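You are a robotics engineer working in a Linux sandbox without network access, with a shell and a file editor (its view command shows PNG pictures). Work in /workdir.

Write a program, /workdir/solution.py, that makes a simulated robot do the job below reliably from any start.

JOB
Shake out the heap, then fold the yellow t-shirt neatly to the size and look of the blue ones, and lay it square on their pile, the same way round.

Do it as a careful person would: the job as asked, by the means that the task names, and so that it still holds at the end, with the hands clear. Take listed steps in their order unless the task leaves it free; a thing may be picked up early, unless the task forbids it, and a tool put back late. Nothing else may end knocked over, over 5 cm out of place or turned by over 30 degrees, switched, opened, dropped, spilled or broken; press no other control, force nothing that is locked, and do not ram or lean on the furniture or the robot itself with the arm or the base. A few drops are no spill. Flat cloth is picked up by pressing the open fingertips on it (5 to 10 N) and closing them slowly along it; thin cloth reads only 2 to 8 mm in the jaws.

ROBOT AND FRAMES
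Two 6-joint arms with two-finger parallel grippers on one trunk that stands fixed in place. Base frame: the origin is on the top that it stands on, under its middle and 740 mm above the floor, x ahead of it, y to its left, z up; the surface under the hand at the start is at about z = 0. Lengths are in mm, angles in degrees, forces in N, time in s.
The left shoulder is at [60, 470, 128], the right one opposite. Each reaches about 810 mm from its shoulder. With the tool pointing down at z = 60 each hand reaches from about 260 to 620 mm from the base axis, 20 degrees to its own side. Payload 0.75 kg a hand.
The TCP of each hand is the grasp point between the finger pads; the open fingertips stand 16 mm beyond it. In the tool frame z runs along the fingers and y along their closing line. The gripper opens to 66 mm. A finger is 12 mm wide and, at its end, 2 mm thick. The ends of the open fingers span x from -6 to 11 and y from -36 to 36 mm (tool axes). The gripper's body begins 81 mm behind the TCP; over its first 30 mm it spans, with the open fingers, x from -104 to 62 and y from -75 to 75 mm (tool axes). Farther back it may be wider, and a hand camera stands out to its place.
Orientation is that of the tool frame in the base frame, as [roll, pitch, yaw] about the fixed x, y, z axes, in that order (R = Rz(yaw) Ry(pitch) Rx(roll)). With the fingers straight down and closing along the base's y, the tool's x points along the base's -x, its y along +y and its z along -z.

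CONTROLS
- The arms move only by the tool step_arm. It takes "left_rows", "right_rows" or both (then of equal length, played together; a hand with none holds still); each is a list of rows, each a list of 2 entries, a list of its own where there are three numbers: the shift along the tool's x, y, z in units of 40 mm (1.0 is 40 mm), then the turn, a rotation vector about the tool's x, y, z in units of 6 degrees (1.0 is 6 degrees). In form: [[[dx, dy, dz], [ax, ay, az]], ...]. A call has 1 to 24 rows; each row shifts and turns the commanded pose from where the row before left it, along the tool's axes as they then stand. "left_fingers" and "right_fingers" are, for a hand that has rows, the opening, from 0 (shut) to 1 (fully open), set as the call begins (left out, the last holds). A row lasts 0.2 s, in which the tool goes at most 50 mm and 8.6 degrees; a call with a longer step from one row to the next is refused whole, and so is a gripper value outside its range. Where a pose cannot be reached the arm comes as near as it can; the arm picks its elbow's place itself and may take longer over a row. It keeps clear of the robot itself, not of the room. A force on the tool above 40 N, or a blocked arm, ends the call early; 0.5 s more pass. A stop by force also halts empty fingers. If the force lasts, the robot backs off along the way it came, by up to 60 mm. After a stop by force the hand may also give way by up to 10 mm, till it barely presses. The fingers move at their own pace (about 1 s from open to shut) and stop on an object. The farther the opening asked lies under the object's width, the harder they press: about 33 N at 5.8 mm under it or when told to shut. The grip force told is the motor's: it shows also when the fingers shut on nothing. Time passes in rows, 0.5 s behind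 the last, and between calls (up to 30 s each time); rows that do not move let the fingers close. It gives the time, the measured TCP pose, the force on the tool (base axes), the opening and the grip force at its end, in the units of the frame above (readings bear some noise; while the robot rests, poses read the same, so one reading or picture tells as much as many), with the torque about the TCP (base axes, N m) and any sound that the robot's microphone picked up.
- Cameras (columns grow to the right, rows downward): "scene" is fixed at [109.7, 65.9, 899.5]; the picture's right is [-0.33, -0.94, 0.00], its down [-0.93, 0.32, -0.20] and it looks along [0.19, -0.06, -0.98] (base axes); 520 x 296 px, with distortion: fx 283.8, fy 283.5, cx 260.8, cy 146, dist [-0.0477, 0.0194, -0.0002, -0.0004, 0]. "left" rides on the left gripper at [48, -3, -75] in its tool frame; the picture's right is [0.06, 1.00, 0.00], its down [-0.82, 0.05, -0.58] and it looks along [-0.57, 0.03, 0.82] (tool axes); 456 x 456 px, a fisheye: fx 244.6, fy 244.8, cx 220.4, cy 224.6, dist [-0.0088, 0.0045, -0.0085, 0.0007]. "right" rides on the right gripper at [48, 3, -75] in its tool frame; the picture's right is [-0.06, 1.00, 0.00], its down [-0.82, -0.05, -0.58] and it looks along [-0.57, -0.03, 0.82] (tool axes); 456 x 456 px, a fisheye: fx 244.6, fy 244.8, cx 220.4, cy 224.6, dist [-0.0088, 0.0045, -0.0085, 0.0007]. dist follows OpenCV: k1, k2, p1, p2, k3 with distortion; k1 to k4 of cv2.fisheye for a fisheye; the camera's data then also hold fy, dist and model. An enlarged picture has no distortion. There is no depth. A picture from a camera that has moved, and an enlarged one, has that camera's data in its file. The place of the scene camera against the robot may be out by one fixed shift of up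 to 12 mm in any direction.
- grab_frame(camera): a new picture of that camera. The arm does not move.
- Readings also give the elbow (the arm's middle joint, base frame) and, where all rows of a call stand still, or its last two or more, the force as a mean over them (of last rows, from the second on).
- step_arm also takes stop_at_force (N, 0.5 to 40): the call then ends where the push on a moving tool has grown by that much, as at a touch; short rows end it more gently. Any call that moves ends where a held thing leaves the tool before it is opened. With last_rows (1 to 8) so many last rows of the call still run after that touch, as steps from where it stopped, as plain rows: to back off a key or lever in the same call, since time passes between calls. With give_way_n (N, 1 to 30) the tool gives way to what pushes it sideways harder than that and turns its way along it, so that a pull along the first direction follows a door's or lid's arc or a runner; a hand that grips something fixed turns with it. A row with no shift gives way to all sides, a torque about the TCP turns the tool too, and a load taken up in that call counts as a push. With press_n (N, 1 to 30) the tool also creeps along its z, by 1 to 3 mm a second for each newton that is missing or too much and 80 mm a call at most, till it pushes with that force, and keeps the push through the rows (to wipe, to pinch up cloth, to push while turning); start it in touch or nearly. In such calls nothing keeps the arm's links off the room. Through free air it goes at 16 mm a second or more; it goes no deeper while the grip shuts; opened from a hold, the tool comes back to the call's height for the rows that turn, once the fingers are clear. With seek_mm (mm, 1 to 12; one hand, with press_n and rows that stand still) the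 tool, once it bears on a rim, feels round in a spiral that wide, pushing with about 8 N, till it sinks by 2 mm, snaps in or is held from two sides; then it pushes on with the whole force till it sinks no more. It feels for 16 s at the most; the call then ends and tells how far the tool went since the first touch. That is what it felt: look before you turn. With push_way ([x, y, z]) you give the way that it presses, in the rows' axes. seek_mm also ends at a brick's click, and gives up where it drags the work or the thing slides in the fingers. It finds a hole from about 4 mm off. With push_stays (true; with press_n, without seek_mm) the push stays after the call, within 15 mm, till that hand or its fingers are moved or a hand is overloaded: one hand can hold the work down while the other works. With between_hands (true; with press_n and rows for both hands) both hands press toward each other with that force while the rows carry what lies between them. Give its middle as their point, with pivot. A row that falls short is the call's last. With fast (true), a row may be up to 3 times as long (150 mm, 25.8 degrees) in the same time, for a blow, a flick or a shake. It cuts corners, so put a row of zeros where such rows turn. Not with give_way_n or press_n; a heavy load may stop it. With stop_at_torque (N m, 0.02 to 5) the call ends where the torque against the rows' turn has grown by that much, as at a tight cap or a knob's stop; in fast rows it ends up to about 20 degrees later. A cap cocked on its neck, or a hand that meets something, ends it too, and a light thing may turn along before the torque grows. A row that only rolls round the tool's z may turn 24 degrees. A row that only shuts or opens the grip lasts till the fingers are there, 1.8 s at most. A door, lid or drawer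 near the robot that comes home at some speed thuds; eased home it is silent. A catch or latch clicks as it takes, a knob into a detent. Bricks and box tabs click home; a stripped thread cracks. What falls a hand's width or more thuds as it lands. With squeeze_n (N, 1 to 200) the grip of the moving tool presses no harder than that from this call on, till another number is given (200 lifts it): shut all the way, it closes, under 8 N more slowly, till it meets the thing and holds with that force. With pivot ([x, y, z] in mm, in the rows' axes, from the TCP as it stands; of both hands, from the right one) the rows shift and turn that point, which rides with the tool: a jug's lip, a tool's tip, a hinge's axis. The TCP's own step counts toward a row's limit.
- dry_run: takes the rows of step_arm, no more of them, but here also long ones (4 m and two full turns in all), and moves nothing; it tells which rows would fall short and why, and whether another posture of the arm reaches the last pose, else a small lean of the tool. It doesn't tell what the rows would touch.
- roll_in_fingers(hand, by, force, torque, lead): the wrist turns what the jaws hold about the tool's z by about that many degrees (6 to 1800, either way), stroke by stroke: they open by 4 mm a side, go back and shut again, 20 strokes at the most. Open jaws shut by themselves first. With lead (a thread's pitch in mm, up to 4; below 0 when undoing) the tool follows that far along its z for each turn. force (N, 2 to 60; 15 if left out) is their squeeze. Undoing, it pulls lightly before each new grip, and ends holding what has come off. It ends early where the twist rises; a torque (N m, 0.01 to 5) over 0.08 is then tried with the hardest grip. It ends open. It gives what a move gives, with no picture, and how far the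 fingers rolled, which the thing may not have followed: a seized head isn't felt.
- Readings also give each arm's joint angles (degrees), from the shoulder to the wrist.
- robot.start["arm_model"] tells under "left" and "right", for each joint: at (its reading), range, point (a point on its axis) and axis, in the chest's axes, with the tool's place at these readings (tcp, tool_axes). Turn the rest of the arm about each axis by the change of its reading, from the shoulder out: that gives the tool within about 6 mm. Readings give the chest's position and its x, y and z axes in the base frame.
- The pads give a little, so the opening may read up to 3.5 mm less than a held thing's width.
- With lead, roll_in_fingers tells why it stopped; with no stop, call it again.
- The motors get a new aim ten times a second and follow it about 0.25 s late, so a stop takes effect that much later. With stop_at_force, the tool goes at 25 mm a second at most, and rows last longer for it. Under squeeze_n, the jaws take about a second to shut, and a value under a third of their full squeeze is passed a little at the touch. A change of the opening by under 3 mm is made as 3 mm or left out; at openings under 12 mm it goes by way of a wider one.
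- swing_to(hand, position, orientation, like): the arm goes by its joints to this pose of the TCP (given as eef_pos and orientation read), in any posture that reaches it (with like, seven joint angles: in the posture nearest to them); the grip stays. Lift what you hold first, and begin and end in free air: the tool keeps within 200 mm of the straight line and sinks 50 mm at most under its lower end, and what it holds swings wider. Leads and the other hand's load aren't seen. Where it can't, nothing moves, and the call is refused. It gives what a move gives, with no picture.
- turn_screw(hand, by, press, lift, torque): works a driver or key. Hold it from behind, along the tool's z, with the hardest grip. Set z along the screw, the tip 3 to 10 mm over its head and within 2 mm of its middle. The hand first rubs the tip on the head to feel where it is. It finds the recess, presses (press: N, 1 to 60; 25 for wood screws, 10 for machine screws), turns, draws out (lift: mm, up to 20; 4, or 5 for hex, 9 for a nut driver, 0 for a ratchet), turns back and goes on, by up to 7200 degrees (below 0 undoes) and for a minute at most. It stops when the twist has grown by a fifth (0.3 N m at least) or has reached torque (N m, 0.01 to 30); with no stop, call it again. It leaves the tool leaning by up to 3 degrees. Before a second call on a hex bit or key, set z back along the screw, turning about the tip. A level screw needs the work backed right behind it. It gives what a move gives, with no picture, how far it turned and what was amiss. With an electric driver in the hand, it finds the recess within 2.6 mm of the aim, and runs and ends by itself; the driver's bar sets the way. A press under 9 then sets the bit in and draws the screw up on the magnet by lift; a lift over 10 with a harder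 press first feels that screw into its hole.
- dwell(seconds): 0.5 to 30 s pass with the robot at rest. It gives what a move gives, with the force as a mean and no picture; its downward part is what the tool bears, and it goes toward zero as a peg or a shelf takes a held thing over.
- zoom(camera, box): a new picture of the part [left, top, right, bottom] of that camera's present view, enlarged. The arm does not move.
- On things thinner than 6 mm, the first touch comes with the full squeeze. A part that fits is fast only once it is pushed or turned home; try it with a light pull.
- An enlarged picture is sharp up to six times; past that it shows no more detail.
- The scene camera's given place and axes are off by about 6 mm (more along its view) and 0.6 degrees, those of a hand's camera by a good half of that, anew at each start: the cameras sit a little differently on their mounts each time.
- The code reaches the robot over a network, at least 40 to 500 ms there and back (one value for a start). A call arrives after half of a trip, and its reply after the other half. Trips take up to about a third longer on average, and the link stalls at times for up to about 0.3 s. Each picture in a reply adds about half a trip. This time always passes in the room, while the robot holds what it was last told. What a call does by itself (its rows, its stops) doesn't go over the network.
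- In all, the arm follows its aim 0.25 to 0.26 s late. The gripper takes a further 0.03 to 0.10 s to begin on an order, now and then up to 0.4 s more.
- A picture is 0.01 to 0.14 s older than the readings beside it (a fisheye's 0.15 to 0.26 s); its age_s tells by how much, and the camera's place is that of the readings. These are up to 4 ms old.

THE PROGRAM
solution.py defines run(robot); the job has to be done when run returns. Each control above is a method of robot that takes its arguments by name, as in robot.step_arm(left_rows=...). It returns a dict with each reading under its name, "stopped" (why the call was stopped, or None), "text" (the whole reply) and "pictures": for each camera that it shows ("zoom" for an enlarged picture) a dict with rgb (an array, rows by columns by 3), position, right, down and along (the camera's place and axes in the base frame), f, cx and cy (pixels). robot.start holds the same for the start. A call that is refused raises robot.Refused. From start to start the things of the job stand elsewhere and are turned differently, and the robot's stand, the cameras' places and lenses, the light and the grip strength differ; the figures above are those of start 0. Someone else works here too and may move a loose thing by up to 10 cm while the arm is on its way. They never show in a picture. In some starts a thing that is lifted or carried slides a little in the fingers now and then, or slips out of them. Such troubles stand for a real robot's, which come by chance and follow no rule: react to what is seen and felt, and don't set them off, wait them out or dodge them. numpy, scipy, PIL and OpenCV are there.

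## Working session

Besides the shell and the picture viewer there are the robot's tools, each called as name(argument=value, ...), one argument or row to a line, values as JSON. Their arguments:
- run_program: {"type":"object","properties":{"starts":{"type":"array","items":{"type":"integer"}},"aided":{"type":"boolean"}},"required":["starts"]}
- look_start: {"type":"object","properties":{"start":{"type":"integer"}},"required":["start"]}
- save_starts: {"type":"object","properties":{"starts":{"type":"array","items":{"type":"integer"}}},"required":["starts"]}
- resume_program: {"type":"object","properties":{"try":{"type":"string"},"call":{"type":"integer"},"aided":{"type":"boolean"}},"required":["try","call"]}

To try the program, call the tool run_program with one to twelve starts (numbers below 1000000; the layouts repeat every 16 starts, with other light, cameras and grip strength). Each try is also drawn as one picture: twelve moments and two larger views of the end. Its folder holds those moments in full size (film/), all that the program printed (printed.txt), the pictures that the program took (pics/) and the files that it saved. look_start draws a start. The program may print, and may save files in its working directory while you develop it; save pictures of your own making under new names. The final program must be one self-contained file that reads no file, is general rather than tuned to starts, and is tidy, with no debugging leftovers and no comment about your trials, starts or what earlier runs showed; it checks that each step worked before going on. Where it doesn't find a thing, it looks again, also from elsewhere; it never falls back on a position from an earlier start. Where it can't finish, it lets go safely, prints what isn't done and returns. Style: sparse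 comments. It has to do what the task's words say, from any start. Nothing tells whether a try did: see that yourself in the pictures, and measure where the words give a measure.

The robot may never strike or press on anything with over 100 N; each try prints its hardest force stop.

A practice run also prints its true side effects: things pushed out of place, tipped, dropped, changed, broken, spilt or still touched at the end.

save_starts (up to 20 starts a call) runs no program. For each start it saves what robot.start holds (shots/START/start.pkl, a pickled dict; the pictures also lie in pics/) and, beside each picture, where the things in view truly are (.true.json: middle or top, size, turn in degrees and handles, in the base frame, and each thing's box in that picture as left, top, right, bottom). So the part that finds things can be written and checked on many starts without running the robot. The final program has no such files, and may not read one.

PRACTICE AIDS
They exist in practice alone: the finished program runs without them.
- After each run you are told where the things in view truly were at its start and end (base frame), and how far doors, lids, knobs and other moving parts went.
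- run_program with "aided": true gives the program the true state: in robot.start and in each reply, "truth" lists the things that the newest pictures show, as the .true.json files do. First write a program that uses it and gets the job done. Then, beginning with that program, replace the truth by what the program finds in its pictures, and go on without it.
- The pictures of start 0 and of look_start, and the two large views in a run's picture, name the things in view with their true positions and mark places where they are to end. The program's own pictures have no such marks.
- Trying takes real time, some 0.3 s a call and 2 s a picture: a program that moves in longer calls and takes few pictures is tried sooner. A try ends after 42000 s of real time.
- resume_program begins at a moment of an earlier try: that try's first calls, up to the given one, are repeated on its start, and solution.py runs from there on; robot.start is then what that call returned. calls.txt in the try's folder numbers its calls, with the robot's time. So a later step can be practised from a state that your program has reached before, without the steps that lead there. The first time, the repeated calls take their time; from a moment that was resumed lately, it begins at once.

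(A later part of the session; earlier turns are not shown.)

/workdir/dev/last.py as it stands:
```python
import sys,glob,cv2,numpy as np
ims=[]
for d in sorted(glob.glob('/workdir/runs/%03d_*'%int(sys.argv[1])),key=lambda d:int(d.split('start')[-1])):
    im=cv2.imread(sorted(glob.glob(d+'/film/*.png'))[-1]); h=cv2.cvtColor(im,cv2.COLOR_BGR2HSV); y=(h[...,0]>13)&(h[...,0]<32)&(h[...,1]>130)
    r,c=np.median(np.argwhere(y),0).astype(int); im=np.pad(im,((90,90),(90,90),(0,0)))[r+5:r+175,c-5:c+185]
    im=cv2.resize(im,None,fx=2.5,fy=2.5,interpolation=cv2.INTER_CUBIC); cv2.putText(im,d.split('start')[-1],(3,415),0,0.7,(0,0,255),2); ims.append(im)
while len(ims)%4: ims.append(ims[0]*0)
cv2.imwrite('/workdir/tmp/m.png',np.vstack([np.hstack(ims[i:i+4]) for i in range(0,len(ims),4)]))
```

```bash
cd /workdir && sed -n 420,860p solution.py
```

```text
    ranked = sorted((refine(v, 3, 110) for _, v in ranked), key=lambda g: -g[0])[:3]
    fit, values = max((refine(v, 1, 160) for _, v in ranked), key=lambda g: g[0])
    lie = Lie(*values)
    lie.fit = fit if view.at(view.seen, lie.samples(15)).mean() > 0.72 else 0.0
    return lie


class Band:
    """The partly folded shirt, measured from its outline; its way leads from the collar to the other end."""

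    def __init__(self, points, way):
        self.points, self.way = points, way
        for _ in range(2):
            self.way = unit(self.middle(self.length() - 45) - self.middle(70))

    def length(self):
        return np.ptp(self.points @ self.way)

    def sides(self, depth, span=20):
        """Both side edges at a depth from the collar's tips."""
        down, across = self.points @ self.way, along(heading(self.way) + 90)
        near = np.abs(down - down.min() - depth) < span
        if not near.any():
            raise Setback("the shirt is not folded into a band")
        return self.way * (down.min() + depth) + np.outer(np.percentile(self.points[near] @ across, (1, 99)), across)

    def middle(self, depth):
        return self.sides(depth).mean(0)

    def width(self, depth):
        return distance(*self.sides(depth)) + 4

    def bulges(self):
        """How far anything sticks out beyond the straight run of the right and of the left side."""
        depths = np.arange(55, self.length() - 25, 8)
        edges = np.array([self.sides(d, 5) for d in depths]) @ along(heading(self.way) + 90) * (-1, 1)
        rests = [edge - stats.theilslopes(edge, depths)[0] * depths for edge in edges.T]
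        return [rest.max() - np.median(rest) for rest in rests]


# ---------------------------------------------------------------- the pile's shape

PILE_LENGTH, PILE_WIDTH, PILE_HEIGHT = 229.0, 189.0, 42.0
PACKET_TOP = PILE_HEIGHT + 18
PILE_AREA = (60, 560, -640, 80)
# Half of a folded blue shirt's outline as (ahead of its middle, to the side); the collar is at the back.
PILE_HALF = np.array([(-98, 0), (-102, 28), (-114, 48), (-100, 64), (-94, 82), (-70, 89), (95, 86), (108, 72),
                      (111, 0)], float)
PILE_OUTLINE = np.vstack([PILE_HALF, PILE_HALF[::-1] * (1, -1)])
# The ways in which the pile can be pushed, against its heading, and how far from its middle the fingers then touch it.
PUSH_REACH = {0: 120.0, 90: 98.0, 180: 115.0, 270: 99.0}
RUN_UP = 55.0


class Pile:
    """Where the pile lies; it heads from its collar to its fold."""

    def __init__(self, x, y, angle):
        self.middle, self.angle = np.array([x, y]), angle
        self.ahead, self.side = along(angle), along(angle + 90)
        self.fit = self.share_seen = 0.0

    def place(self, points):
        return self.middle + np.asarray(points, float) @ np.array([self.ahead, self.side])

    def locate(self, places):
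        return (np.asarray(places, float) - self.middle) @ np.array([self.ahead, self.side]).T

    def gap(self, place):
        """How far a place lies outside the pile; below zero within it."""
        return -cv2.pointPolygonTest(PILE_OUTLINE.astype("f4"), self.locate(place).tolist(), True)

    def silhouette(self, view, cover=None):
        """What the pile hides in a view; the cover is the outline of a shirt on top of it."""
        layers = [view.shown_at(self.place(PILE_OUTLINE), height) for height in (6, 21, PILE_HEIGHT - 8)]
        if cover is not None:
            layers.append(view.shown_at(self.place(cover), PACKET_TOP))
        return paint(layers, view.seen.shape, view.origin, CELL)

    def pushed(self, way, length, turn):
        return Pile(*self.middle + length * along(self.angle + way + turn / 2), self.angle + turn)


def fit_pile(view, angles, cover=None):
    """The pile whose silhouette matches the view best; its fit is 0 where too little of it shows."""
    mask = view.blue() if cover is None else view.blue() | view.yellow()
    if mask.sum() * CELL ** 2 < 6000:
        return Pile(0, 0, 0)
    x, y = view.places[mask].mean(0)

    def score(values):
        return overlap(Pile(*values).silhouette(view, cover) & view.seen, mask)

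    rough = [climb(score, (x, y, angle), (20, 20, 12), 60) for angle in angles]
    fit, values = climb(score, max(rough, key=lambda r: r[0] + 0.03 * along(r[1][2])[0])[1], (4, 4, 3), 120)
    pile = Pile(*values[:2], wrap(values[2]))
    pile.fit, pile.share_seen = fit, view.seen[pile.silhouette(view, cover)].mean()
    return pile


# ---------------------------------------------------------------- handling cloth

OPENING = 0.6
PRESS, LIGHT_PRESS = 6.0, 3.0
HOVER = 34.0
MAST_CLEARANCE = 165.0


def grip_yaw(hand, place, wanted):
    """The yaw nearest to the wanted one at which both fingertips lie level and the hand clears the mast."""
    out = float(bearing(hand, place))
    if not np.linalg.norm(reaching_leans(hand, [*place, 8.0])) < 4:
        return out
    if np.linalg.norm(place) < MAST_CLEARANCE:
        wanted = heading(place) + wrap(wanted - heading(place), 180)
        return out + np.clip(wrap(wanted - out), -150, 150)
    return out + wrap(wanted - out, 180)


class Grip:
    """Where the open fingertips come down, how the hand stands and sweeps, and the least thickness that it must get."""

    def __init__(self, place, yaw, lean, sweep, least):
        self.place, self.yaw, self.lean, self.sweep, self.least = place, yaw, lean, sweep, least


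def ridge(hand, place, way, least=1.4):
    """A grip that pinches up a ridge of cloth, along the way if the hand can turn so."""
    return Grip(place, grip_yaw(hand, place, way), np.zeros(2), np.zeros(2), least)


def scoop(hand, edge, way, lean, opening=OPENING, least=1.4):
    """A grip on all layers at an edge: the outer finger comes down beside them and sweeps that way, in beneath."""
    half = 33 * opening
    place = edge + along(way) * (half - 14)
    return Grip(place, free_yaw(hand, place, way - 90), lean, along(way) * half, least)


def register(seen_by_hand, scene, cloth, place):
    """The shift that, with a slight turn, lays the hand's view on the scene camera's, and how well they then agree."""
    span = 20
    rays = seen_by_hand.points - seen_by_hand.camera
    nearness = np.exp(-np.sum((seen_by_hand.places - place) ** 2, axis=-1) / (2 * 65.0 ** 2))
    weight = 2 * nearness * (rays[..., 2] / np.linalg.norm(rays, axis=-1)) ** 4 * seen_by_hand.seen
    patch = (np.where(seen_by_hand.yellow(), 1, -1) * weight).astype("f4")
    cells = np.moveaxis(np.indices(np.add(patch.shape, 2 * span)), 0, -1) - span
    shifts = CELL * cells[:2 * span + 1, :2 * span + 1]
    matches = []
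    for turn in range(-9, 10):
        axes = np.array([along(turn), along(turn + 90)])
        known = scene.at(np.where(cloth, 1, -1) * scene.seen, place + (seen_by_hand.origin + CELL * cells - place) @ axes)
        shared = cv2.matchTemplate(known, patch, cv2.TM_CCORR)
        possible = cv2.matchTemplate(np.abs(known), np.abs(patch), cv2.TM_CCORR)
        score = shared - 0.9 * possible - 0.06 * np.sum(shifts ** 2, axis=-1) - 0.5 * turn ** 2
        best = np.unravel_index(score.argmax(), score.shape)
        matches.append((score[best], shifts[best] @ axes, shared[best] / (possible[best] + 1)))
    return max(matches, key=lambda match: match[0])[1:]


def has_moved(before, after):
    """Whether a mask now covers much that lay well outside it."""
    return np.count_nonzero(after & (ndimage.distance_transform_edt(~before) * CELL > 10)) * CELL ** 2 > 1200


class Handler:
    """Looks at the shirt, pinches it and lets it go."""

    def __init__(self, robot):
        self.robot = robot
        self.arms = Arms(robot)
        self.scene = self.cloth = self.pile = None
        self.misses = 0
        self.whole = robot.grab_frame(camera="scene")["pictures"]["scene"]
        for hand in HANDS:
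            self.arms.offset[hand][2] = 3.0

    def scene_view(self, area=WORK_AREA, height=4.0):
        """The top view from an enlarged scene picture of the area."""
        u, v, _ = project(self.whole, [(x, y, height) for x in area[:2] for y in area[2:]])
        rows, columns = self.whole["rgb"].shape[:2]
        box = np.clip([u.min(), v.min(), u.max(), v.max()], 0, [columns, rows] * 2).astype(int).tolist()
        return TopView(self.robot.zoom(camera="scene", box=box)["pictures"]["zoom"], area, height)

    def hand_view(self, hand, area, height):
        picture = dict(self.robot.grab_frame(camera=hand)["pictures"][hand])
        picture["position"] = np.asarray(picture["position"]) - self.arms.offset[hand]
        tcp, turn = self.arms.pose(hand)
        return view_past_fingers(picture, tcp - self.arms.offset[hand], turn, area, height, self.arms.width(hand) - 10)

    def view_from_above(self, hand, place, yaw, area, height):
        self.arms.move({hand: [(*place, 350)]}, {hand: yaw}, 1.0, leans=UPRIGHT, rest=2)
        view = self.hand_view(hand, area, height)
        self.arms.park([hand])
        return view

    def wide_view(self, hand, place, area, height):
        """The scene camera's top view, completed by what a hand sees from high above a place."""
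        extra = self.view_from_above(hand, place, 0.0, area, height)
        view = self.scene_view(area, height)
        view.rgb[~view.seen] = extra.rgb[~view.seen]
        view.seen |= extra.seen
        return view

    def look(self, height=4.0, area=WORK_AREA):
        """Find the yellow shirt; gives the places that it covers."""
        self.scene = self.scene_view(area, height)
        for place in ((250, 250), (420, 300)):
            if self.scene.yellow().sum() * CELL ** 2 < 9000 and self.arms.width("left") > 12:
                self.scene = self.wide_view("left", place, area, height)
        self.cloth = self.scene.yellow()
        if self.cloth.sum() * CELL ** 2 < 6000:
            raise Setback("the yellow shirt is not in sight")
        return self.scene.places[self.cloth]

    def complete(self, outlines):
        """Take the shirt to lie within these outlines wherever the scene camera cannot see."""
        self.cloth |= paint(outlines, self.cloth.shape, self.scene.origin, CELL) & ~self.scene.seen
        self.scene.seen[:] = True
        return self.scene.places[self.cloth]

    def inside(self, place, depth=17.0):
        """The place that lies so deep in the cloth from its outline nearest to the given place."""
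        points = self.scene.places[self.cloth]
        edge = points[np.linalg.norm(points - place, axis=1).argmin()]
        return edge + depth * unit(points[np.linalg.norm(points - edge, axis=1) < 45].mean(0) - edge)

    def edge_along(self, start, way):
        """Where a line from a place in the cloth first leaves it."""
        steps = np.arange(300.0)
        return start + way * steps[np.argmin(self.scene.at(self.cloth, start + np.outer(steps, way)) > 0.5)]

    def can_pinch(self, hand, place):
        return (205 < distance(place, SHOULDER[hand]) < 700 and np.linalg.norm(place) > 115 and 60 < place[0] < 490
                and self.pile.gap(place) > 33)

    def sight(self, hand, place, height):
        """Correct the hand's offset by what its camera sees around the place."""
        view = self.hand_view(hand, around(place, 130), height)
        shift, agreement = register(view, self.scene, self.cloth, place)
        if agreement < 0.9 or np.linalg.norm(shift) > 14:
            if has_moved(self.cloth, self.scene_view(height=self.scene.height).yellow()):
                raise Miss("the shirt has been moved")
        if agreement > 0.85:
            self.arms.offset[hand][:2] -= shift

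    def pinch(self, grips, opening=OPENING, floor=0.0, height=0.0, travel=100.0):
        """Take hold of cloth of some height on a firm floor, each hand with its grip."""
        arms, ways = self.arms, {}
        for hand, grip in grips.items():
            beyond = grip.place + 20 * along(grip.yaw)
            x, y, z = arms.tip(hand)
            ways[hand] = [(x, y, max(z, floor + travel - 30)), (*beyond, floor + travel),
                          (*beyond, floor + height + HOVER)]
        arms.move(ways, {h: grip.yaw for h, grip in grips.items()}, opening, rest=1,
                  leans={h: grip.lean for h, grip in grips.items()})
        for hand, grip in grips.items():
            self.sight(hand, grip.place, floor + height + 4)
        aims = {h: grip.place + arms.lag(h)[:2] for h, grip in grips.items()}
        arms.move({h: [(*aim, floor + height + 24), (*aim, floor + height / 2 + 9)] for h, aim in aims.items()}, pace=14)
        self.touch_down(grips)
        scoops = {h: grip.sweep for h, grip in grips.items() if grip.sweep.any()}
        ridges = {h: grip.sweep for h, grip in grips.items() if h not in scoops}
        if not floor:
            for hand in ridges:
                arms.offset[hand][2] += np.clip(arms.tip(hand)[2], -8, 8) / 2
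        if scoops:
            self.close(scoops, 0.0, LIGHT_PRESS)
        if ridges:
            self.close(ridges, 0.11, PRESS)
            arms.stay(ridges, 2, 0.0)
        for hand, grip in grips.items():
            if not self.holds(hand) or (arms.width(hand) < grip.least and self.misses < 2):
                raise Miss(f"the {hand} hand has not got all the cloth")

    def touch_down(self, hands):
        arms = self.arms
        for rows in (4, 3, 3, 4):
            before = {h: arms.tip(h)[2] for h in hands}
            arms.stay(hands, rows, press_n=PRESS)
            if all(arms.readings[h + "_force"][2] > PRESS + 2 or before[h] - arms.tip(h)[2] < 2 for h in hands):
                return

    def close(self, sweeps, opening, push):
        arms = self.arms
        try:
            arms.play({h: [(arms.command[h][0] + np.r_[sweep * part, 0], arms.command[h][1])
                           for part in (0.3, 0.6, 0.85, 1, 1)] for h, sweep in sweeps.items()}, opening, press_n=push)
        except Setback:
            arms.stay(sweeps, 4, 0.0)

    def holds(self, hand):
        return 0.6 < self.arms.width(hand) < 14

    def check_hold(self, hands):
        for hand in hands:
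            if not self.holds(hand):
                raise Setback(f"the {hand} hand has lost the cloth")

    def release(self, sweeps, opening):
        """Let go and brush the held edge flat."""
        self.check_hold(sweeps)
        self.arms.stay(sweeps, 2, opening)
        tips = {h: self.arms.tip(h, True) + (*sweep, 2) for h, sweep in sweeps.items()}
        self.arms.move({h: [tip, tip + (*np.multiply(sweeps[h], 0.3), 45)] for h, tip in tips.items()}, pace=30)

    def let_go(self, hands=HANDS):
        """Set down on the table whatever the hands hold, open them and draw them back."""
        arms = self.arms
        for _ in range(4):
            try:
                tips = {h: arms.tip(h) for h in hands if self.holds(h)}
                if any(tip[2] > 90 or tip[0] > 490 for tip in tips.values()):
                    arms.park([h for h in hands if h not in tips])
                    shift = (290, 60) - np.mean(list(tips.values()), axis=0)[:2]
                    arms.move({h: [(*tip[:2] + shift, z) for z in (max(tip[2], 200), 70)] for h, tip in tips.items()})
                arms.stay(hands, 2, OPENING)
                return arms.park(hands)
            except Setback as trouble:
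                print("While letting go:", trouble)

    def persist(self, step, hands=HANDS):
        """Carry out a step, anew where its grip misses."""
        try:
            for self.misses in range(4):
                try:
                    return step()
                except Miss as miss:
                    print("Gripping again:", miss)
                    self.let_go(hands)
        finally:
            self.misses = 0
        raise Setback("the grip keeps missing")


# ---------------------------------------------------------------- opening the shirt out

# Points of the shirt's outline, each with the way that the outline faces there.
SHOULDER_SEAM = ((138, 49), (0.5, -0.87))
MID_SLEEVE = ((190, 80), (0.55, -0.83))
CUFF_TIP = (SLEEVE_TIP, (1.0, 0.0))
HEM_TIP = (HEM_CORNER, (0.71, 0.71))
# The lines by which the shirt is held: along its side, and along a side's fold.
SIDE_LINE = np.array([(130, 64), (145, 425)], float)
FOLD_LINE = np.array([(93, 45), (81, 423)], float)


class Opener(Handler):
    """Shakes the heap out and lays the shirt face down, collar to the left, its near side folded in."""

    def open_out(self):
        lays, rough_lays, by_fold, correction = 0, 0, False, np.zeros(2)
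        for _ in range(12):
            lie = self.lie()
            flat = lie.fit > 0.935 and self.far_side_is_flat(lie)
            face_up = self.shows_print(lie)
            errors = lie.beyond_fold(FOLD_LINE * (-lie.far, 1))
            if flat and not face_up:
                if np.all(np.abs(errors) < (17, 22)):
                    return lie
                correction = np.clip(correction + 0.6 * errors * by_fold, -18, 18)
            if self.arms.clock() > TIME_LIMIT:
                break
            by_fold = flat and face_up
            side = lie.fit > 0.78 and (flat or rough_lays < 2) and self.free_pair(lie, SHOULDER_SEAM, 1)
            diagonal = lie.fit > 0.9 and not rough_lays and self.free_pair(lie, CUFF_TIP, -1)
            try:
                if by_fold:
                    self.lay_by_fold(lie, correction)
                elif side:
                    self.lay_by_side(side, shake=lie.fit < 0.935)
                elif diagonal:
                    self.pinch_pair(diagonal)
                    self.spread_slanted(min(distance(*diagonal.values()), 445))
                else:
                    self.shake_out(lie, lays)
                lays, rough_lays = lays + 1, rough_lays + 1 if side and not flat else 0
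            except Setback as trouble:
                print("Looking again:", trouble)
                lays = 0
                self.let_go()
        raise Setback("the shirt does not lie open")

    def lie(self):
        self.look()
        lie = fit_lie(self.scene, self.cloth)
        if lie.fit > 0.85:
            self.complete(lie.parts())
        return lie

    def shows_print(self, lie):
        near = np.linalg.norm(self.scene.places - lie.place(PRINT), axis=-1) < 65
        return np.count_nonzero(self.scene.red() & self.cloth & near) * CELL ** 2 > 60

    @staticmethod
    def far_side_is_flat(lie):
        points = np.array([(-40, 10), (-40, 437), SLEEVE_TIP, HEM_CORNER]) * (lie.far, 1)
        return lie.down[1] < -0.9 and lie.beyond_fold(points).max() < 8

    def find(self, lie, feature, sign):
        """Where to pinch a feature on one side of the shirt, or None where it does not lie free."""
        point, outward = np.multiply(feature, (sign, 1))
        place = lie.place(point)
        outward = unit(lie.place(point + outward) - place)
        steps = self.scene.places[self.cloth] - place
        steps = steps[np.linalg.norm(steps, axis=1) < 70]
        if not len(steps) or not lie.is_clear(point):
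            return None
        step = steps[(steps @ outward - (steps @ along(heading(outward) + 90)) ** 2 / 70).argmax()]
        if np.linalg.norm(step) > 58:
            return None
        place, base = self.inside(place + step), SHOULDER["left"][:2]
        return place + unit(place - base) * np.clip(207 - distance(place, base), 0, 40)

    def free_pair(self, lie, feature, hem_side):
        """The feature for the left hand and the hem's corner on its side (1) or the other (-1) for the right, or None."""
        for sign in sorted((1, -1), key=lambda s: -lie.place(SIDE_LINE * (s, 1))[:, 0].sum()):
            places = {"left": self.find(lie, feature, sign), "right": self.find(lie, HEM_TIP, sign * hem_side)}
            if all(place is not None and self.can_pinch(h, place) for h, place in places.items()):
                arm_lines = [np.linspace(SHOULDER[h][:2], places[h], 20) for h in HANDS]
                if np.linalg.norm(arm_lines[0][:, None] - arm_lines[1], axis=-1).min() > 200:
                    return places
        return None

    def protrusion(self, bias=(0, 0)):
        """The tip of what sticks out farthest from the bulk of the cloth, within the left hand's reach."""
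        bulk = ndimage.distance_transform_edt(self.cloth) * CELL
        out = ndimage.distance_transform_edt(bulk < min(45, 0.8 * bulk.max())) + self.scene.places @ bias
        out[~ndimage.binary_erosion(self.scene.seen, iterations=12)] = -np.inf
        for tip in self.scene.places[self.cloth][np.argsort(-out[self.cloth])][::10]:
            if self.can_pinch("left", tip):
                return self.inside(tip)
        raise Setback("the shirt lies out of reach")

    def shake_out(self, lie, lays):
        """Hang the shirt from a sleeve, then from there and its farthest corner, and lay it down."""
        sleeves = [self.find(lie, MID_SLEEVE, sign) for sign in (1, -1) if lie.fit > 0.78 and abs(lie.values[4]) > 15]
        sleeves = [place for place in sleeves if place is not None and self.can_pinch("left", place)]
        # Once it has been laid down, the corners that were not held lie on its far side.
        bias = 3 * along(25 * (-1) ** lays) * (lays > 0)
        self.trail(max(sleeves, key=lambda place: place[0]) if sleeves else self.protrusion(bias))
        self.spread_slanted(self.persist(self.take_far_end, ["right"]))
```

```bash
cd /workdir && sed -n 860,1314p solution.py
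```

```text
        self.spread_slanted(self.persist(self.take_far_end, ["right"]))

    def trail(self, place, floor=0.0, height=0.0):
        """Hang the shirt from one place, shake it and draw it out straight; the left hand keeps hold."""
        arms = self.arms
        centre = self.scene.places[self.cloth].mean(0)
        self.pinch({"left": ridge("left", place, heading(place - centre))}, floor=floor, height=height, travel=140)
        arms.move({"left": [(*place, floor + 130), (230, -60, 420), (190, -115, 540)]}, {"left": -78.0})
        arms.shake(["left"], (130, 40, -25))
        arms.move({"left": [(260, 70, 380), (330, 260, 170), (390, 390, 70), (425, 470, 35)]}, {"left": -20.0})
        self.check_hold(["left"])

    def take_far_end(self):
        """Pinch the trailed shirt's free end; gives the span between the hands."""
        points, held = self.look(), self.arms.tip("left")[:2]
        end = self.inside(points[np.linalg.norm(points - held, axis=1).argmax()])
        if distance(held, end) < 325 or not self.can_pinch("right", end):
            raise Setback("the shirt is still bunched")
        self.pinch({"right": ridge("right", end, heading(held - end))})
        return min(distance(held, end), 505)

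    def lay_by_side(self, places, shake):
        pile_edge = (self.pile.place(PILE_OUTLINE) + self.arms.scene_error())[:, 1].max()
        self.lay_by(places, SIDE_LINE, 130, (116, np.clip(pile_edge + 82, -165, -88)), shake)

    def lay_by_fold(self, lie, correction):
        """Turn the shirt face down by its far fold line, so that the side beyond it falls onto the back."""
        top, hem = lie.place((FOLD_LINE + np.outer(correction, (1, 0))) * (lie.far, 1))
        places = {"left": self.edge_along(top + 25 * lie.down, -lie.down) + 17 * lie.down,
                  "right": self.edge_along(hem - 25 * lie.down, lie.down) - 15 * lie.down}
        if self.pile.gap(places["right"]) < 36:
            return self.shake_out(lie, 1)
        self.lay_by(places, FOLD_LINE, 145, (200, -86), shake=False, least=2.6)

    def lay_by(self, places, line, ahead, end, shake, least=1.4):
        """Hold the shirt by a line from shoulder to hem and lay it out, the shoulder so far ahead, the hem at the end."""
        top, hem = places["left"], places["right"]
        self.pinch_pair(places, least)
        span = np.clip(distance(top, hem) - distance(*line), 0, 12) + line[1, 1] - line[0, 1] - 4
        ends = {"left": np.array([ahead, end[1] + np.sqrt(span ** 2 - (ahead - end[0]) ** 2)]), "right": end}
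        turn = wrap(heading(ends["right"] - ends["left"]) - heading(hem - top))
        self.spread(ends, {h: self.arms.yaw[h] + turn for h in HANDS}, shake)

    def pinch_pair(self, places, least=1.4):
        way = heading(places["right"] - places["left"])
        self.pinch({h: ridge(h, place, way, least) for h, place in places.items()})

    def spread_slanted(self, span):
        """Shake and lay down the shirt that is held by two opposite corners."""
        slant = np.clip((span - 400) * 1.4, 0, 130)
        self.spread({"left": (110 + slant, np.sqrt(span ** 2 - slant ** 2) - 120), "right": (110, -120)},
                    {"left": -60.0, "right": 70.0}, shake=True)

    def spread(self, ends, yaws, shake):
        """Hang the shirt between the hands, beyond the table's edge, and draw it back over the edge to the ends."""
        arms = self.arms
        ends = {h: end - arms.scene_error() for h, end in ends.items()}
        rise, near = (ends["right"][0] - ends["left"][0]) / 2, (ends["right"][0] + ends["left"][0]) / 2

        def way(*stations):
            return {h: [(x + (ends[h][0] - near) * (1 - up), ends[h][1], z + sign * rise * up)
                        for x, z, up in stations] for h, sign in SIDES.items()}

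        lift = way((440, 300, 0.7), (490, 430, 1))
        arms.move({h: [arms.tip(h) + (0, 0, 70)] + lift[h] for h in HANDS}, yaws)
        if shake:
            arms.shake(HANDS, (-120, 0, -20))
        self.check_hold(HANDS)
        arms.move(way((600, 380, 1), (610, 270, 1), (540, 170, 0.7), (near + 190, 75, 0.2), (near + 60, 25, 0),
                      (near, 11, 0)))
        self.release(dict.fromkeys(HANDS, (-22, 0)), 0.35)
        arms.park()


# ---------------------------------------------------------------- folding

# The strip's width at two depths. It tapers a little, so that its sides meet at the hem and stay folded.
STRIP_WIDTHS = ((70, 180.0), (400, 158.0))
COLLAR_LINE = 190.0
SPLAY = 27.0


def splay(angle):
    """The leans that keep two hands apart while they hold one edge, side by side across that heading."""
    return {h: along(angle - 90 * sign) * SPLAY for h, sign in SIDES.items()}


class Folder(Opener):
    """Folds the face-down shirt into a packet."""

    def fold_far_side(self):
        """Turn the far sleeve and side onto the back; gives the strip's outline."""
        arms, lie = self.arms, self.open_out()
        out, down = lie.across * lie.far, lie.down
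        line = []
        for (depth, width), share in zip(STRIP_WIDTHS, (0.4, 1.0)):
            middle = lie.place((0, depth))
            lack = np.clip(width / 2 - distance(middle, self.edge_along(middle, -out)), -20, 20)
            line.append(middle + out * (width / 2 + share * lack))
        normal = along(heading(line[1] - line[0]) + 90)

        cuff, sleeve = 0.79 * down - 0.61 * out, 0.61 * down + 0.79 * out
        tip = self.inside(lie.place(SLEEVE_TIP * (lie.far, 1)), 0)
        cuff_edge = self.edge_along(tip - 22 * sleeve + 20 * cuff, -cuff)
        side_edge = self.edge_along(lie.place((lie.far * 100, 416)), out)
        leans = -8 * out - np.outer(np.arange(55), down)
        lean = leans[arms.first_reaching("right", side_edge, leans)]
        grips = {"left": ridge("left", cuff_edge + 16 * cuff, heading(sleeve)),
                 "right": scoop("right", side_edge, heading(-out), lean)}
        self.pinch(grips)

        ways = {}
        for hand, inward, slack, lower in (("left", cuff, 29, 12), ("right", -out, 20, 0)):
            start, held = arms.tip(hand)[:2], grips[hand].place + 18 * inward
            across = 2 * (held - line[0]) @ normal - slack
            ways[hand] = [(*start + (held - normal * across + lower * down - start) * k, 20 + 0.41 * across * z)
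                          for k, z in ((0.1, 0.5), (0.35, 1), (0.62, 1), (0.87, 0.52), (1, 0))]
        arms.move(ways, {"left": arms.yaw["left"] - 104, "right": arms.yaw["right"]}, pace=36,
                  leans={"left": (0, 0), "right": 8 * out})
        self.release({"left": -25 * (0.79 * down + 0.61 * out), "right": -28 * out}, 0.35)
        arms.park()
        body = lie.parts()[0]
        return clip_polygon(body, (body - line[0]) @ normal)

    def pinch_end(self, band, height, least):
        """Take the band near both corners of its end; gives half the span between the hands."""
        down, depth, angle = band.way, band.length() - 40, heading(-band.way)
        half, grips = max(band.width(depth) / 2 - 40, 45), {}
        for hand, sign in SIDES.items():
            edge = self.edge_along(band.middle(depth) + along(angle + 90) * sign * half, down)
            if self.pile.gap(edge) < 34:
                raise Setback("the folded shirt lies too near the pile")
            # Near the end of its reach a hand takes the edge aslant.
            ways = angle - sign * np.arange(65)
            leans = np.array([splay(way)[hand] + 12 * along(way) for way in ways])
            best = self.arms.first_reaching(hand, edge, leans)
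            grips[hand] = scoop(hand, edge, ways[best], leans[best], 0.7, least)
        self.pinch(grips, 0.7, height=height)
        return half

    def move_edge(self, half, stations, **options):
        """Carry the edge between the hands through stations: its middle's place and the heading across it."""
        ways = {h: [(*(x, y) + along(angle + 90) * sign * half, z) for x, y, z, angle in stations]
                for h, sign in SIDES.items()}
        last = stations[-1][3]
        self.arms.move(ways, dict.fromkeys(HANDS, last - 90), leans=splay(last), **options)
        self.check_hold(HANDS)

    def fold_hem(self, outline):
        """Draw the strip by its hem until both hands reach the collar, and turn the hem up to it."""
        self.look()
        strip = Band(self.complete([outline]), np.array([0.0, -1.0]))
        width_error = max(abs(strip.width(depth) - width) for depth, width in STRIP_WIDTHS)
        if strip.length() < 415 or max(strip.bulges()) > 14 or width_error > 17:
            raise Setback("the sides are not folded neatly")

        half = self.pinch_end(strip, 3, 2.6) + 3
        start, down = np.mean([self.arms.tip(h)[:2] for h in HANDS], axis=0), strip.way
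        top = start + down * (max(strip.middle(16)[1] - COLLAR_LINE, 20) - 62) + (12, 0)
        self.move_edge(half, [(*start + (top - start) * k, z, heading(-down))
                              for k, z in ((0.2, 60), (0.5, 120), (1, 175))], pace=30)

        points = self.look()
        collar = np.min(points @ down)
        chest, out = points[np.abs(points @ down - collar - 70) < 20], along(heading(down) + 90)
        drift = np.percentile(chest @ out, 99) - strip.sides(70)[1] @ out
        target = down * (collar + 31) + out * (strip.middle(70) @ out + np.clip(drift, -20, 20))
        down = unit(top - target)
        self.move_edge(half, [(*top + (target - top) * k, z, heading(-down))
                              for k, z in ((0.3, 170), (0.55, 145), (0.8, 93), (0.95, 48), (1, 22))], pace=30)
        self.release(dict.fromkeys(HANDS, -30 * down), 0.4)
        self.arms.park()

    def packet(self):
        packet = Band(self.look(), np.array([0.0, -1.0]))
        if abs(packet.length() - 218) > 20 or not 150 < packet.width(packet.length() - 40) < 200:
            raise Setback("the hem is not folded up neatly")
        return packet


# ---------------------------------------------------------------- stacking

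STRETCH = 8.0
# The hands' way from where the packet hangs to where it lies, as (back, up) in shares of its length.
LAYING_ARC = ((1.04, 0.91), (0.91, 0.8), (0.65, 0.71), (0.3, 0.49), (0.07, 0.2), (0, 0.03))
SHIRT_PARALLAX = np.array([-8.0, 3.0])


def base_distance(pile):
    return np.linalg.norm(pile.place(PILE_OUTLINE) - SHOULDER["right"][:2], axis=1).min()


def crowding(pile):
    """How far the pile is from leaving room for the open shirt."""
    outline = pile.place(PILE_OUTLINE)
    excess = (outline[:, 1].max() + 190, 2 * (outline[:, 0].max() - 480), 2 * (118 - base_distance(pile)))
    return np.linalg.norm(np.maximum(excess, 0)) / 32


def reach_fault(pile, corners):
    """How far the pile is from where both hands reach over it, clear of the mast and of the packet's corners."""
    far, near = pile.place((90, 52)), pile.place((-122, 52))
    excess = (distance(far, SHOULDER["left"]) - 678, distance(near, SHOULDER["left"]) - 672,
              138 - (near + 98 * pile.side)[0], 1.3 * (PILE_WIDTH / 2 + 54 - pile.locate(corners)[:, 1].min()),
              pile.middle[0] - 335, 2 * (abs(pile.angle - 3) - 17))
    return np.linalg.norm(np.maximum(excess, 0)) / 24


def place_fault(pile, home):
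    """How far the pile is from its own place; straying toward the right arm's base counts more."""
    nearer = min(base_distance(home) + 6, 160) - base_distance(pile)
    return np.linalg.norm([*pile.middle - home.middle, 1.7 * wrap(pile.angle - home.angle), 1.5 * max(nearer, 0)]) / 26


def push_track(pile, way, length, turn):
    """The fingertips' places in a push along an arc, from its run-up on."""
    touch = np.radians(turn) / length * 86 ** 2 * along(way - 90) - PUSH_REACH[way] * along(way)
    return [pile.place(touch - RUN_UP * along(way))] + [pile.pushed(way, length * k, turn * k).place(touch)
                                                        for k in np.linspace(0, 1, 7)]


def awkwardness(pile, way, bend, cloth):
    """How near the cloth and the arm's base a push comes; infinite where it cannot begin."""
    track = np.array(push_track(pile, way, 120, 120 * bend))
    start, spans = track[0], np.linalg.norm(track - SHOULDER["right"][:2], axis=1)
    if not (215 if way == 0 else 165) < spans[0] < 660 or np.linalg.norm(start) < 130:
        return np.inf
    fingers = start + np.outer((33, -33), along(pile.angle + way + 90))
    return np.any(np.linalg.norm(cloth[:, None] - fingers, axis=-1) < 18) + max(195 - spans.min(), 0) / 60


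def best_push(pile, fault, cloth):
    """The way, length and turn of the push that leaves the least fault, alone or with a like push back."""
    costs = {}
    for way in PUSH_REACH:
        back = (way + 180) % 360
        for bend in np.linspace(-0.3, 0.3, 21):
            first, second = (awkwardness(pile, w, bend, cloth) for w in (way, back))
            for length in range(12, 330, 6):
                there, effort = pile.pushed(way, length, length * bend), length * (1 + abs(bend)) / 500
                returned = fault(there.pushed(back, length, length * bend)) + second + effort + 0.35
                costs[way, length, length * bend] = min(fault(there), returned) + first + effort
    if min(costs.values()) == np.inf:
        raise Setback("the pile is out of reach")
    return min(costs, key=costs.get)


class Stacker(Folder):
    """Slides the pile to where both hands reach it, lays the packet on it and slides it back."""

    home = cover = None

    def find_pile(self):
        def fit(view):
            angles = self.pile.angle + np.r_[-45, 0, 45] if self.pile else range(0, 360, 45)
            self.scene, pile = view, fit_pile(view, angles, self.cover)
            return pile

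        pile = fit(self.scene_view(PILE_AREA, 34.0))
        for place, least in (((360, -380), 0.8), ((380, -250), 0.7)):
            if pile.fit < least or pile.share_seen < 0.5:
                pile = fit(self.wide_view("right", place, PILE_AREA, 34.0))
        if pile.fit < 0.62:
            raise Setback("the pile of blue shirts is not in sight")
        self.pile = pile
        return pile

    def pile_view(self, height, aside=34.0):
        """What the right hand sees from high above the pile, so far to the left of its middle."""
        pile = self.pile
        return self.view_from_above("right", pile.place((0, aside)), pile.angle + 90, around(pile.middle, 220), height)

    def push_pile(self, pile, way, length, turn):
        """Slide the pile along an arc with the right hand's open fingertips against its lowest shirt."""
        arms = self.arms
        start, *track = push_track(pile, way, length, turn)
        first, last = along(pile.angle + way), along(pile.angle + way + turn)
        yaw = free_yaw("right", track[3], heading(-first - last)) - turn / 2
        arms.move({"right": [(*start, 140), (*start, 100)]}, {"right": yaw}, 1.0, leans={"right": first * 28})
        self.check_pile(pile)
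        arms.move({"right": [(*start, 8)]}, pace=16, rest=1)
        arms.move({"right": [(*place, 6) for place in (track[0] - 20 * first, *track[1:])]}, {"right": yaw + turn},
                  leans={"right": last * 28}, pace=17)
        arms.move({"right": [(*track[-1] - 18 * last, 10), (*track[-1] - 34 * last, 140)]})
        arms.park()

    def check_pile(self, pile):
        view = self.scene_view(PILE_AREA, 34.0)
        if has_moved(ndimage.binary_dilation(pile.silhouette(view), iterations=7), view.blue()):
            raise Miss("the pile has been moved")

    def shift_pile(self, fault):
        """Push the pile until its fault is small; gives its pose."""
        for pushes in range(6):
            pile = self.find_pile()
            if fault(pile) < 1 + 0.12 * pushes:
                return pile
            push = best_push(pile, fault, self.scene.places[self.scene.yellow()])
            self.home = self.home or pile
            try:
                self.push_pile(pile, *push)
            except Setback as trouble:
                print("Pushing again:", trouble)
                if not isinstance(trouble, Miss):
                    self.arms.berth = min(self.arms.berth + 7, 230)
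                elif self.home is pile:
                    self.home = None
                self.let_go()
        raise Setback("the pile cannot be slid into place")

    def return_pile(self):
        if self.home:
            self.shift_pile(lambda pile: place_fault(pile, self.home))

    def stack(self):
        """Turn the packet face up onto the pile; gives the pile as the right hand saw it before."""
        packet = self.packet()
        corners = packet.sides(packet.length() - 20) + 20 * packet.way
        pile = self.shift_pile(lambda p: reach_fault(p, corners))
        view = self.pile_view(34.0)
        bare = fit_pile(view, [pile.angle])
        self.carry(self.packet(), pile)
        return bare if bare.fit > 0.62 else pile

    def carry(self, packet, pile):
        """Lift the packet by its fold, set its collar on the pile and lay it forward, anew where it lands amiss."""
        arms, down, length = self.arms, packet.way, packet.length()
        self.pinch_end(packet, 8, 4.0)
        left, right = arms.pair_up()
        held, half = (left + right) / 2, distance(left, right) / 2 + STRETCH
        hang, end = length - 22, np.array([length / 2 - 17, 0])
        high = PILE_HEIGHT + hang + 26
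        lift = [(*held - down * k, z, heading(-down)) for k, z in ((5, 60), (25, 0.7 * hang), (55, high))]

        def station(back, z):
            return (*pile.place(end - (hang * back, 0)), z, pile.angle)

        for allowed in (13, 16, np.inf):
            self.move_edge(half, lift, pace=36)
            self.move_edge(half, np.linspace(lift[-1], station(1.06, high), 6)[1:], pace=36, rest=3)
            self.check_pile(pile)
            self.move_edge(half, [station(back, PILE_HEIGHT + 8 + hang * up) for back, up in LAYING_ARC], pace=26)
            error = self.landing_error(pile)
            if np.abs(error).max() < allowed:
                break
            lift = [station(back, high - hang * below) for back, below in ((0.2, 0.65), (0.6, 0.2), (1.06, 0))]
            end -= 0.75 * np.clip(error, -30, 30)
        self.release(dict.fromkeys(HANDS, 26 * pile.ahead), 0.45)
        arms.move({h: [arms.tip(h, True) + (-40, 90 * sign, 60)] for h, sign in SIDES.items()})
        arms.park()

    def landing_error(self, pile):
        """How far the held shirt lies from the pile's edges, judged by its collar half, which the hands do not hide."""
        view = self.scene_view(around(pile.middle, 220), PACKET_TOP)
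        known = view.seen & (pile.locate(view.places)[..., 0] < 15)
        cloth = view.yellow() & known

        def score(shift):
            outline = pile.place(PILE_OUTLINE + SHIRT_PARALLAX + shift)
            return overlap(paint([outline], known.shape, view.origin, CELL) & known, cloth)

        return climb(score, (0, 0), (8, 8), 80)[1]


# ---------------------------------------------------------------- the job

ROUNDS = 10
ROUND_TIME = 600.0
NEAT_BOUNDS = np.outer((-0.5, 0.5), (PILE_LENGTH, PILE_WIDTH))


def flaws(points, printed, pile):
    """How the shirt on the pile departs from a neat one, each as a share of what is allowed."""
    shirt, local = Band(points, pile.ahead), pile.locate(points)
    low, high = local.min(0), local.max(0)
    errors = np.array([low, high]) - NEAT_BOUNDS
    offsets = np.arange(-50, 51, 2) + (low[1] + high[1]) / 2
    back = np.array([[local[np.abs(local[:, 1] - offset - side) < 4, 0].min(initial=0) for offset in offsets]
                     for side in (-50, -16, 16, 50)])
    neckline = back[1] + back[2] - back[0] - back[3]
    return {"its edges are off the pile's": np.abs(errors).max() / 21,
            "its size is off": np.abs(errors[1] - errors[0]).max() / 22,
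            "it is not square": (1 - len(points) * CELL ** 2 / np.prod(high - low)) / 0.22,
            "it lies askew": abs(wrap(heading(shirt.way) - pile.angle)) / 7,
            "something sticks out": max(shirt.bulges()) / 11,
            "its collar is off the middle": abs(offsets[neckline.argmax()] - offsets.mean()) / 21,
            "its front does not show": distance(printed.mean(0), pile.place((12, 0))) / 28 if len(printed) > 40 else 9}


class Job(Stacker):
    def inspect(self, pile):
        """The worst flaw of the shirt on the pile, or None where it lies neatly."""
        view = self.pile_view(PILE_HEIGHT + 10)
        points = view.places[view.yellow()]
        if len(points) * CELL ** 2 < 15000:
            raise Setback("it has not landed on the pile")
        self.cover = cv2.convexHull(pile.locate(points).astype("f4"))[:, 0]
        found = flaws(points, view.places[view.red() & view.yellow()], pile)
        slanted = (self.pile_view(PACKET_TOP, -50), self.scene_view(around(pile.middle, 220), PACKET_TOP))
        hanging = [Band(side.places[side.yellow()], pile.ahead).bulges()[index] for index, side in enumerate(slanted)
                   if side.yellow().sum() > len(points) / 2]
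        found["something hangs down"] = max(hanging, default=0) / 12
        return max(found, key=found.get) if max(found.values()) > 0.9 + self.arms.clock() / 5000 else None

    def room_fault(self, pile):
        return np.hypot(crowding(pile), place_fault(pile, self.home) / 5 if self.home else 0)

    def clear_pile(self):
        """Draw the shirt away where it lies on the pile or in the way of pushing it."""
        self.cover = None
        for _ in range(3):
            points = self.look(PACKET_TOP)[::7]
            gaps = np.array([self.pile.gap(point) for point in points])
            if gaps.min() > (90 if self.room_fault(self.pile) > 1 else -20):
                return
            if gaps.min() < -50:
                self.trail(self.inside(self.pile.place((-110, 110)), 30 + 14 * self.misses), PILE_HEIGHT, 20)
            else:
                self.look()
                self.trail(self.protrusion())
            self.let_go()

    def attempt(self):
        if self.pile:
            self.persist(self.clear_pile)
        self.shift_pile(self.room_fault)
        outline = self.persist(self.fold_far_side)
        self.persist(lambda: self.fold_hem(outline))
        return self.inspect(self.persist(self.stack))

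    def do(self):
        """Gives what is left undone, or None."""
        for _ in range(ROUNDS):
            try:
                self.arms.park()
                flaw = self.attempt()
                undone = flaw and f"the shirt lies on the pile, but {flaw}"
            except Setback as trouble:
                undone = f"the shirt is not folded and stacked: {trouble}"
                self.let_go()
            if not undone or self.arms.clock() > TIME_LIMIT - ROUND_TIME:
                break
            print("Starting over, as", undone)
        try:
            self.return_pile()
        except Setback as trouble:
            print("Not done: the pile is not back in its place:", trouble)
            self.let_go()
        return undone


def run(robot):
    undone = Job(robot).do()
    if undone:
        print("Not done:", undone)
```

run_program(
  starts=[223,227,231,234,40003,40007,40010,40015],
)

```text
start 223: the program ran to its end; ended at 452 s after 208 calls; force stops 0; side effects: none; picture: runs/058_start223/film.png
truly, at the start (base frame, mm): yellow t-shirt middle [228.0, 20.0, 35.0], its own corners (two of the hem, then the upper outer ends) [[272.0, 13.0, 1.0], [222.0, -7.0, 2.0], [112.0, 10.0, 1.0], [268.0, 78.0, 1.0]], the middle of its top edge [198.0, 21.0, 56.0], 18% lying open; folded blue t-shirt middle [254.0, -301.0, 31.0], turned 86.0 degrees; folded blue t-shirt middle [244.0, -301.0, 10.0], turned 84.0 degrees
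truly, at the end (base frame, mm): yellow t-shirt middle [251.0, -288.0, 55.0], its own corners (two of the hem, then the upper outer ends) [[182.0, -404.0, 56.0], [157.0, -233.0, 48.0], [211.0, -342.0, 58.0], [222.0, -279.0, 47.0]], the middle of its top edge [143.0, -310.0, 43.0], 29% lying open; folded blue t-shirt middle [250.0, -292.0, 31.0], turned 104.0 degrees; folded blue t-shirt middle [239.0, -304.0, 10.0], turned 102.0 degrees

start 227: the program ran to its end; ended at 230 s after 128 calls; force stops 0; side effects: none; picture: runs/058_start227/film.png
truly, at the start (base frame, mm): yellow t-shirt middle [224.0, 17.0, 32.0], its own corners (two of the hem, then the upper outer ends) [[220.0, 96.0, 1.0], [228.0, 24.0, 1.0], [126.0, -32.0, 1.0], [301.0, 72.0, 1.0]], the middle of its top edge [202.0, -67.0, 5.0], 21% lying open; folded blue t-shirt middle [325.0, -299.0, 31.0], turned 111.0 degrees; folded blue t-shirt middle [317.0, -307.0, 10.0], turned 108.0 degrees
truly, at the end (base frame, mm): yellow t-shirt middle [327.0, -284.0, 54.0], its own corners (two of the hem, then the upper outer ends) [[268.0, -397.0, 49.0], [216.0, -268.0, 49.0], [295.0, -340.0, 60.0], [269.0, -277.0, 54.0]], the middle of its top edge [224.0, -320.0, 43.0], 29% lying open; folded blue t-shirt middle [329.0, -283.0, 31.0], turned 115.0 degrees; folded blue t-shirt middle [320.0, -288.0, 10.0], turned 112.0 degrees

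start 231: the program ran to its end; ended at 285 s after 142 calls; force stops 0; side effects: none; picture: runs/058_start231/film.png
truly, at the start (base frame, mm): yellow t-shirt middle [256.0, -27.0, 32.0], its own corners (two of the hem, then the upper outer ends) [[260.0, -106.0, 1.0], [252.0, -34.0, 1.0], [354.0, 22.0, 1.0], [179.0, -82.0, 1.0]], the middle of its top edge [278.0, 57.0, 5.0], 21% lying open; folded blue t-shirt middle [304.0, -425.0, 31.0], turned 100.0 degrees; folded blue t-shirt middle [293.0, -437.0, 10.0], turned 98.0 degrees
truly, at the end (base frame, mm): yellow t-shirt middle [305.0, -411.0, 55.0], its own corners (two of the hem, then the upper outer ends) [[213.0, -501.0, 53.0], [217.0, -393.0, 53.0], [273.0, -457.0, 61.0], [245.0, -401.0, 54.0]], the middle of its top edge [196.0, -425.0, 43.0], 28% lying open; folded blue t-shirt middle [303.0, -414.0, 31.0], turned 100.0 degrees; folded blue t-shirt middle [293.0, -423.0, 10.0], turned 98.0 degrees

start 234: the program ran to its end; ended at 302 s after 167 calls; force stops 0; side effects: none; picture: runs/058_start234/film.png
truly, at the start (base frame, mm): yellow t-shirt middle [202.0, 20.0, 35.0], its own corners (two of the hem, then the upper outer ends) [[158.0, 27.0, 1.0], [208.0, 47.0, 2.0], [318.0, 29.0, 1.0], [162.0, -38.0, 1.0]], the middle of its top edge [232.0, 19.0, 56.0], 18% lying open; folded blue t-shirt middle [283.0, -318.0, 31.0], turned 118.0 degrees; folded blue t-shirt middle [277.0, -323.0, 10.0], turned 115.0 degrees
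truly, at the end (base frame, mm): yellow t-shirt middle [297.0, -317.0, 55.0], its own corners (two of the hem, then the upper outer ends) [[285.0, -451.0, 47.0], [194.0, -335.0, 55.0], [260.0, -385.0, 59.0], [250.0, -322.0, 47.0]], the middle of its top edge [217.0, -387.0, 43.0], 29% lying open; folded blue t-shirt middle [296.0, -309.0, 31.0], turned 130.0 degrees; folded blue t-shirt middle [292.0, -314.0, 10.0], turned 128.0 degrees

start 40003: the program ran to its end; ended at 238 s after 129 calls; force stops 0; side effects: none; picture: runs/058_start40003/film.png
truly, at the start (base frame, mm): yellow t-shirt middle [224.0, 17.0, 32.0], its own corners (two of the hem, then the upper outer ends) [[220.0, 96.0, 1.0], [228.0, 24.0, 1.0], [126.0, -32.0, 1.0], [301.0, 72.0, 1.0]], the middle of its top edge [202.0, -67.0, 5.0], 21% lying open; folded blue t-shirt middle [325.0, -299.0, 31.0], turned 111.0 degrees; folded blue t-shirt middle [317.0, -307.0, 10.0], turned 108.0 degrees
truly, at the end (base frame, mm): yellow t-shirt middle [333.0, -285.0, 54.0], its own corners (two of the hem, then the upper outer ends) [[297.0, -399.0, 46.0], [229.0, -294.0, 50.0], [307.0, -336.0, 57.0], [271.0, -293.0, 49.0]], the middle of its top edge [226.0, -326.0, 41.0], 30% lying open; folded blue t-shirt middle [333.0, -281.0, 31.0], turned 120.0 degrees; folded blue t-shirt middle [325.0, -285.0, 10.0], turned 116.0 degrees

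start 40007: the program ran to its end; ended at 661 s after 286 calls; force stops 0; side effects: none; picture: runs/058_start40007/film.png
truly, at the start (base frame, mm): yellow t-shirt middle [256.0, -27.0, 32.0], its own corners (two of the hem, then the upper outer ends) [[260.0, -106.0, 1.0], [252.0, -34.0, 1.0], [354.0, 22.0, 1.0], [179.0, -82.0, 1.0]], the middle of its top edge [278.0, 57.0, 5.0], 21% lying open; folded blue t-shirt middle [304.0, -425.0, 31.0], turned 100.0 degrees; folded blue t-shirt middle [293.0, -437.0, 10.0], turned 98.0 degrees
truly, at the end (base frame, mm): yellow t-shirt middle [314.0, -421.0, 54.0], its own corners (two of the hem, then the upper outer ends) [[242.0, -481.0, 64.0], [208.0, -408.0, 55.0], [302.0, -486.0, 61.0], [275.0, -400.0, 52.0]], the middle of its top edge [211.0, -449.0, 46.0], 26% lying open; folded blue t-shirt middle [311.0, -422.0, 31.0], turned 108.0 degrees; folded blue t-shirt middle [301.0, -430.0, 10.0], turned 106.0 degrees

start 40010: the program ran to its end; ended at 624 s after 342 calls; force stops 0; side effects: none; picture: runs/058_start40010/film.png
truly, at the start (base frame, mm): yellow t-shirt middle [202.0, 20.0, 35.0], its own corners (two of the hem, then the upper outer ends) [[158.0, 27.0, 1.0], [208.0, 47.0, 2.0], [318.0, 29.0, 1.0], [162.0, -38.0, 1.0]], the middle of its top edge [232.0, 19.0, 56.0], 18% lying open; folded blue t-shirt middle [283.0, -318.0, 31.0], turned 118.0 degrees; folded blue t-shirt middle [276.0, -323.0, 10.0], turned 115.0 degrees
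truly, at the end (base frame, mm): yellow t-shirt middle [292.0, -310.0, 55.0], its own corners (two of the hem, then the upper outer ends) [[254.0, -416.0, 53.0], [191.0, -298.0, 45.0], [267.0, -381.0, 64.0], [243.0, -315.0, 50.0]], the middle of its top edge [206.0, -377.0, 43.0], 28% lying open; folded blue t-shirt middle [287.0, -311.0, 31.0], turned 129.0 degrees; folded blue t-shirt middle [283.0, -316.0, 10.0], turned 126.0 degrees
Starting over, as the shirt lies on the pile, but its edges are off the pile's
Gripping again: the left hand has not got all the cloth

start 40015: the program ran to its end; ended at 722 s after 351 calls; force stops 0; side effects: none; picture: runs/058_start40015/film.png
truly, at the start (base frame, mm): yellow t-shirt middle [228.0, 20.0, 35.0], its own corners (two of the hem, then the upper outer ends) [[272.0, 13.0, 1.0], [222.0, -7.0, 2.0], [112.0, 10.0, 1.0], [268.0, 78.0, 1.0]], the middle of its top edge [198.0, 21.0, 56.0], 18% lying open; folded blue t-shirt middle [254.0, -301.0, 31.0], turned 86.0 degrees; folded blue t-shirt middle [244.0, -301.0, 10.0], turned 84.0 degrees
truly, at the end (base frame, mm): yellow t-shirt middle [274.0, -295.0, 54.0], its own corners (two of the hem, then the upper outer ends) [[178.0, -370.0, 50.0], [174.0, -247.0, 43.0], [215.0, -336.0, 57.0], [236.0, -260.0, 50.0]], the middle of its top edge [164.0, -303.0, 43.0], 27% lying open; folded blue t-shirt middle [268.0, -296.0, 31.0], turned 94.0 degrees; folded blue t-shirt middle [255.0, -303.0, 10.0], turned 93.0 degrees
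Starting over, as the shirt lies on the pile, but its edges are off the pile's
```

```bash
cd /workdir && cmp solution.py final_v12.py && ls -d runs/05[3-9]* && python3 dev/judge.py 058 && python3 dev/last.py 058; for d in runs/058_*; do echo $d; cat $d/printed.txt; done
```

```text
runs/053_start208
runs/053_start209
runs/053_start210
runs/053_start212
runs/053_start213
runs/053_start214
runs/053_start216
runs/053_start217
runs/053_start219
runs/053_start220
runs/053_start221
runs/053_start222
runs/058_start223
runs/058_start227
runs/058_start231
runs/058_start234
runs/058_start40003
runs/058_start40007
runs/058_start40010
runs/058_start40015
start fit L W back front right left printx printy | edges size square askew bulge collar print
[[  223    97   227   211    -6    -7    -5    17    -5    17    81   101    62     8    46    10    86]
 [  227    97   229   207    -7    -7    -5    14    -5    11    65    84    52    16    13    57    72]
 [  231    95   230   203    -1     0    -1    13    -4    12    62    63    64     4    38     0    71]
 [  234    97   226   208    -8   -11   -14     5    -6     5    67    86    56    24     2     0    67]
 [40003    97   231   202    -9    -6    -6     7   -10    13    41    59    54    27    31    76    92]
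 [40007    97   221   193     3    -4     5     8     1    10    39    35    71     6    22    38    51]
 [40010    96   230   215     2     3    -4    22     0    10   104   117    58    46    27    19    56]
 [40010    97   231   197     2     4     5    13     0    22    60    36    56    65    15    10    89]
 [40015    95   227   193    -4    -6    13    17     6    16    79    17    51    49    20     0    62]
 [40015    95   224   196     0    -5     3    10    -1    10    48    31    52    30     9    19    58]]
[24097.5    96.3   227.7   202.4    -2.7    -4.     -0.9    12.5    -2.3    12.7    64.8    62.9    57.5    27.4    22.4    22.9    70.4]
[19488.8     1.      3.1     7.4     4.2     4.6     7.2     4.9     4.2     4.4    18.7    31.6     5.9    19.5    12.8    24.9    13.7]
runs/058_start223
runs/058_start227
runs/058_start231
runs/058_start234
runs/058_start40003
runs/058_start40007
runs/058_start40010
Starting over, as the shirt lies on the pile, but its edges are off the pile's
Gripping again: the left hand has not got all the cloth
runs/058_start40015
Starting over, as the shirt lies on the pile, but its edges are off the pile's
```

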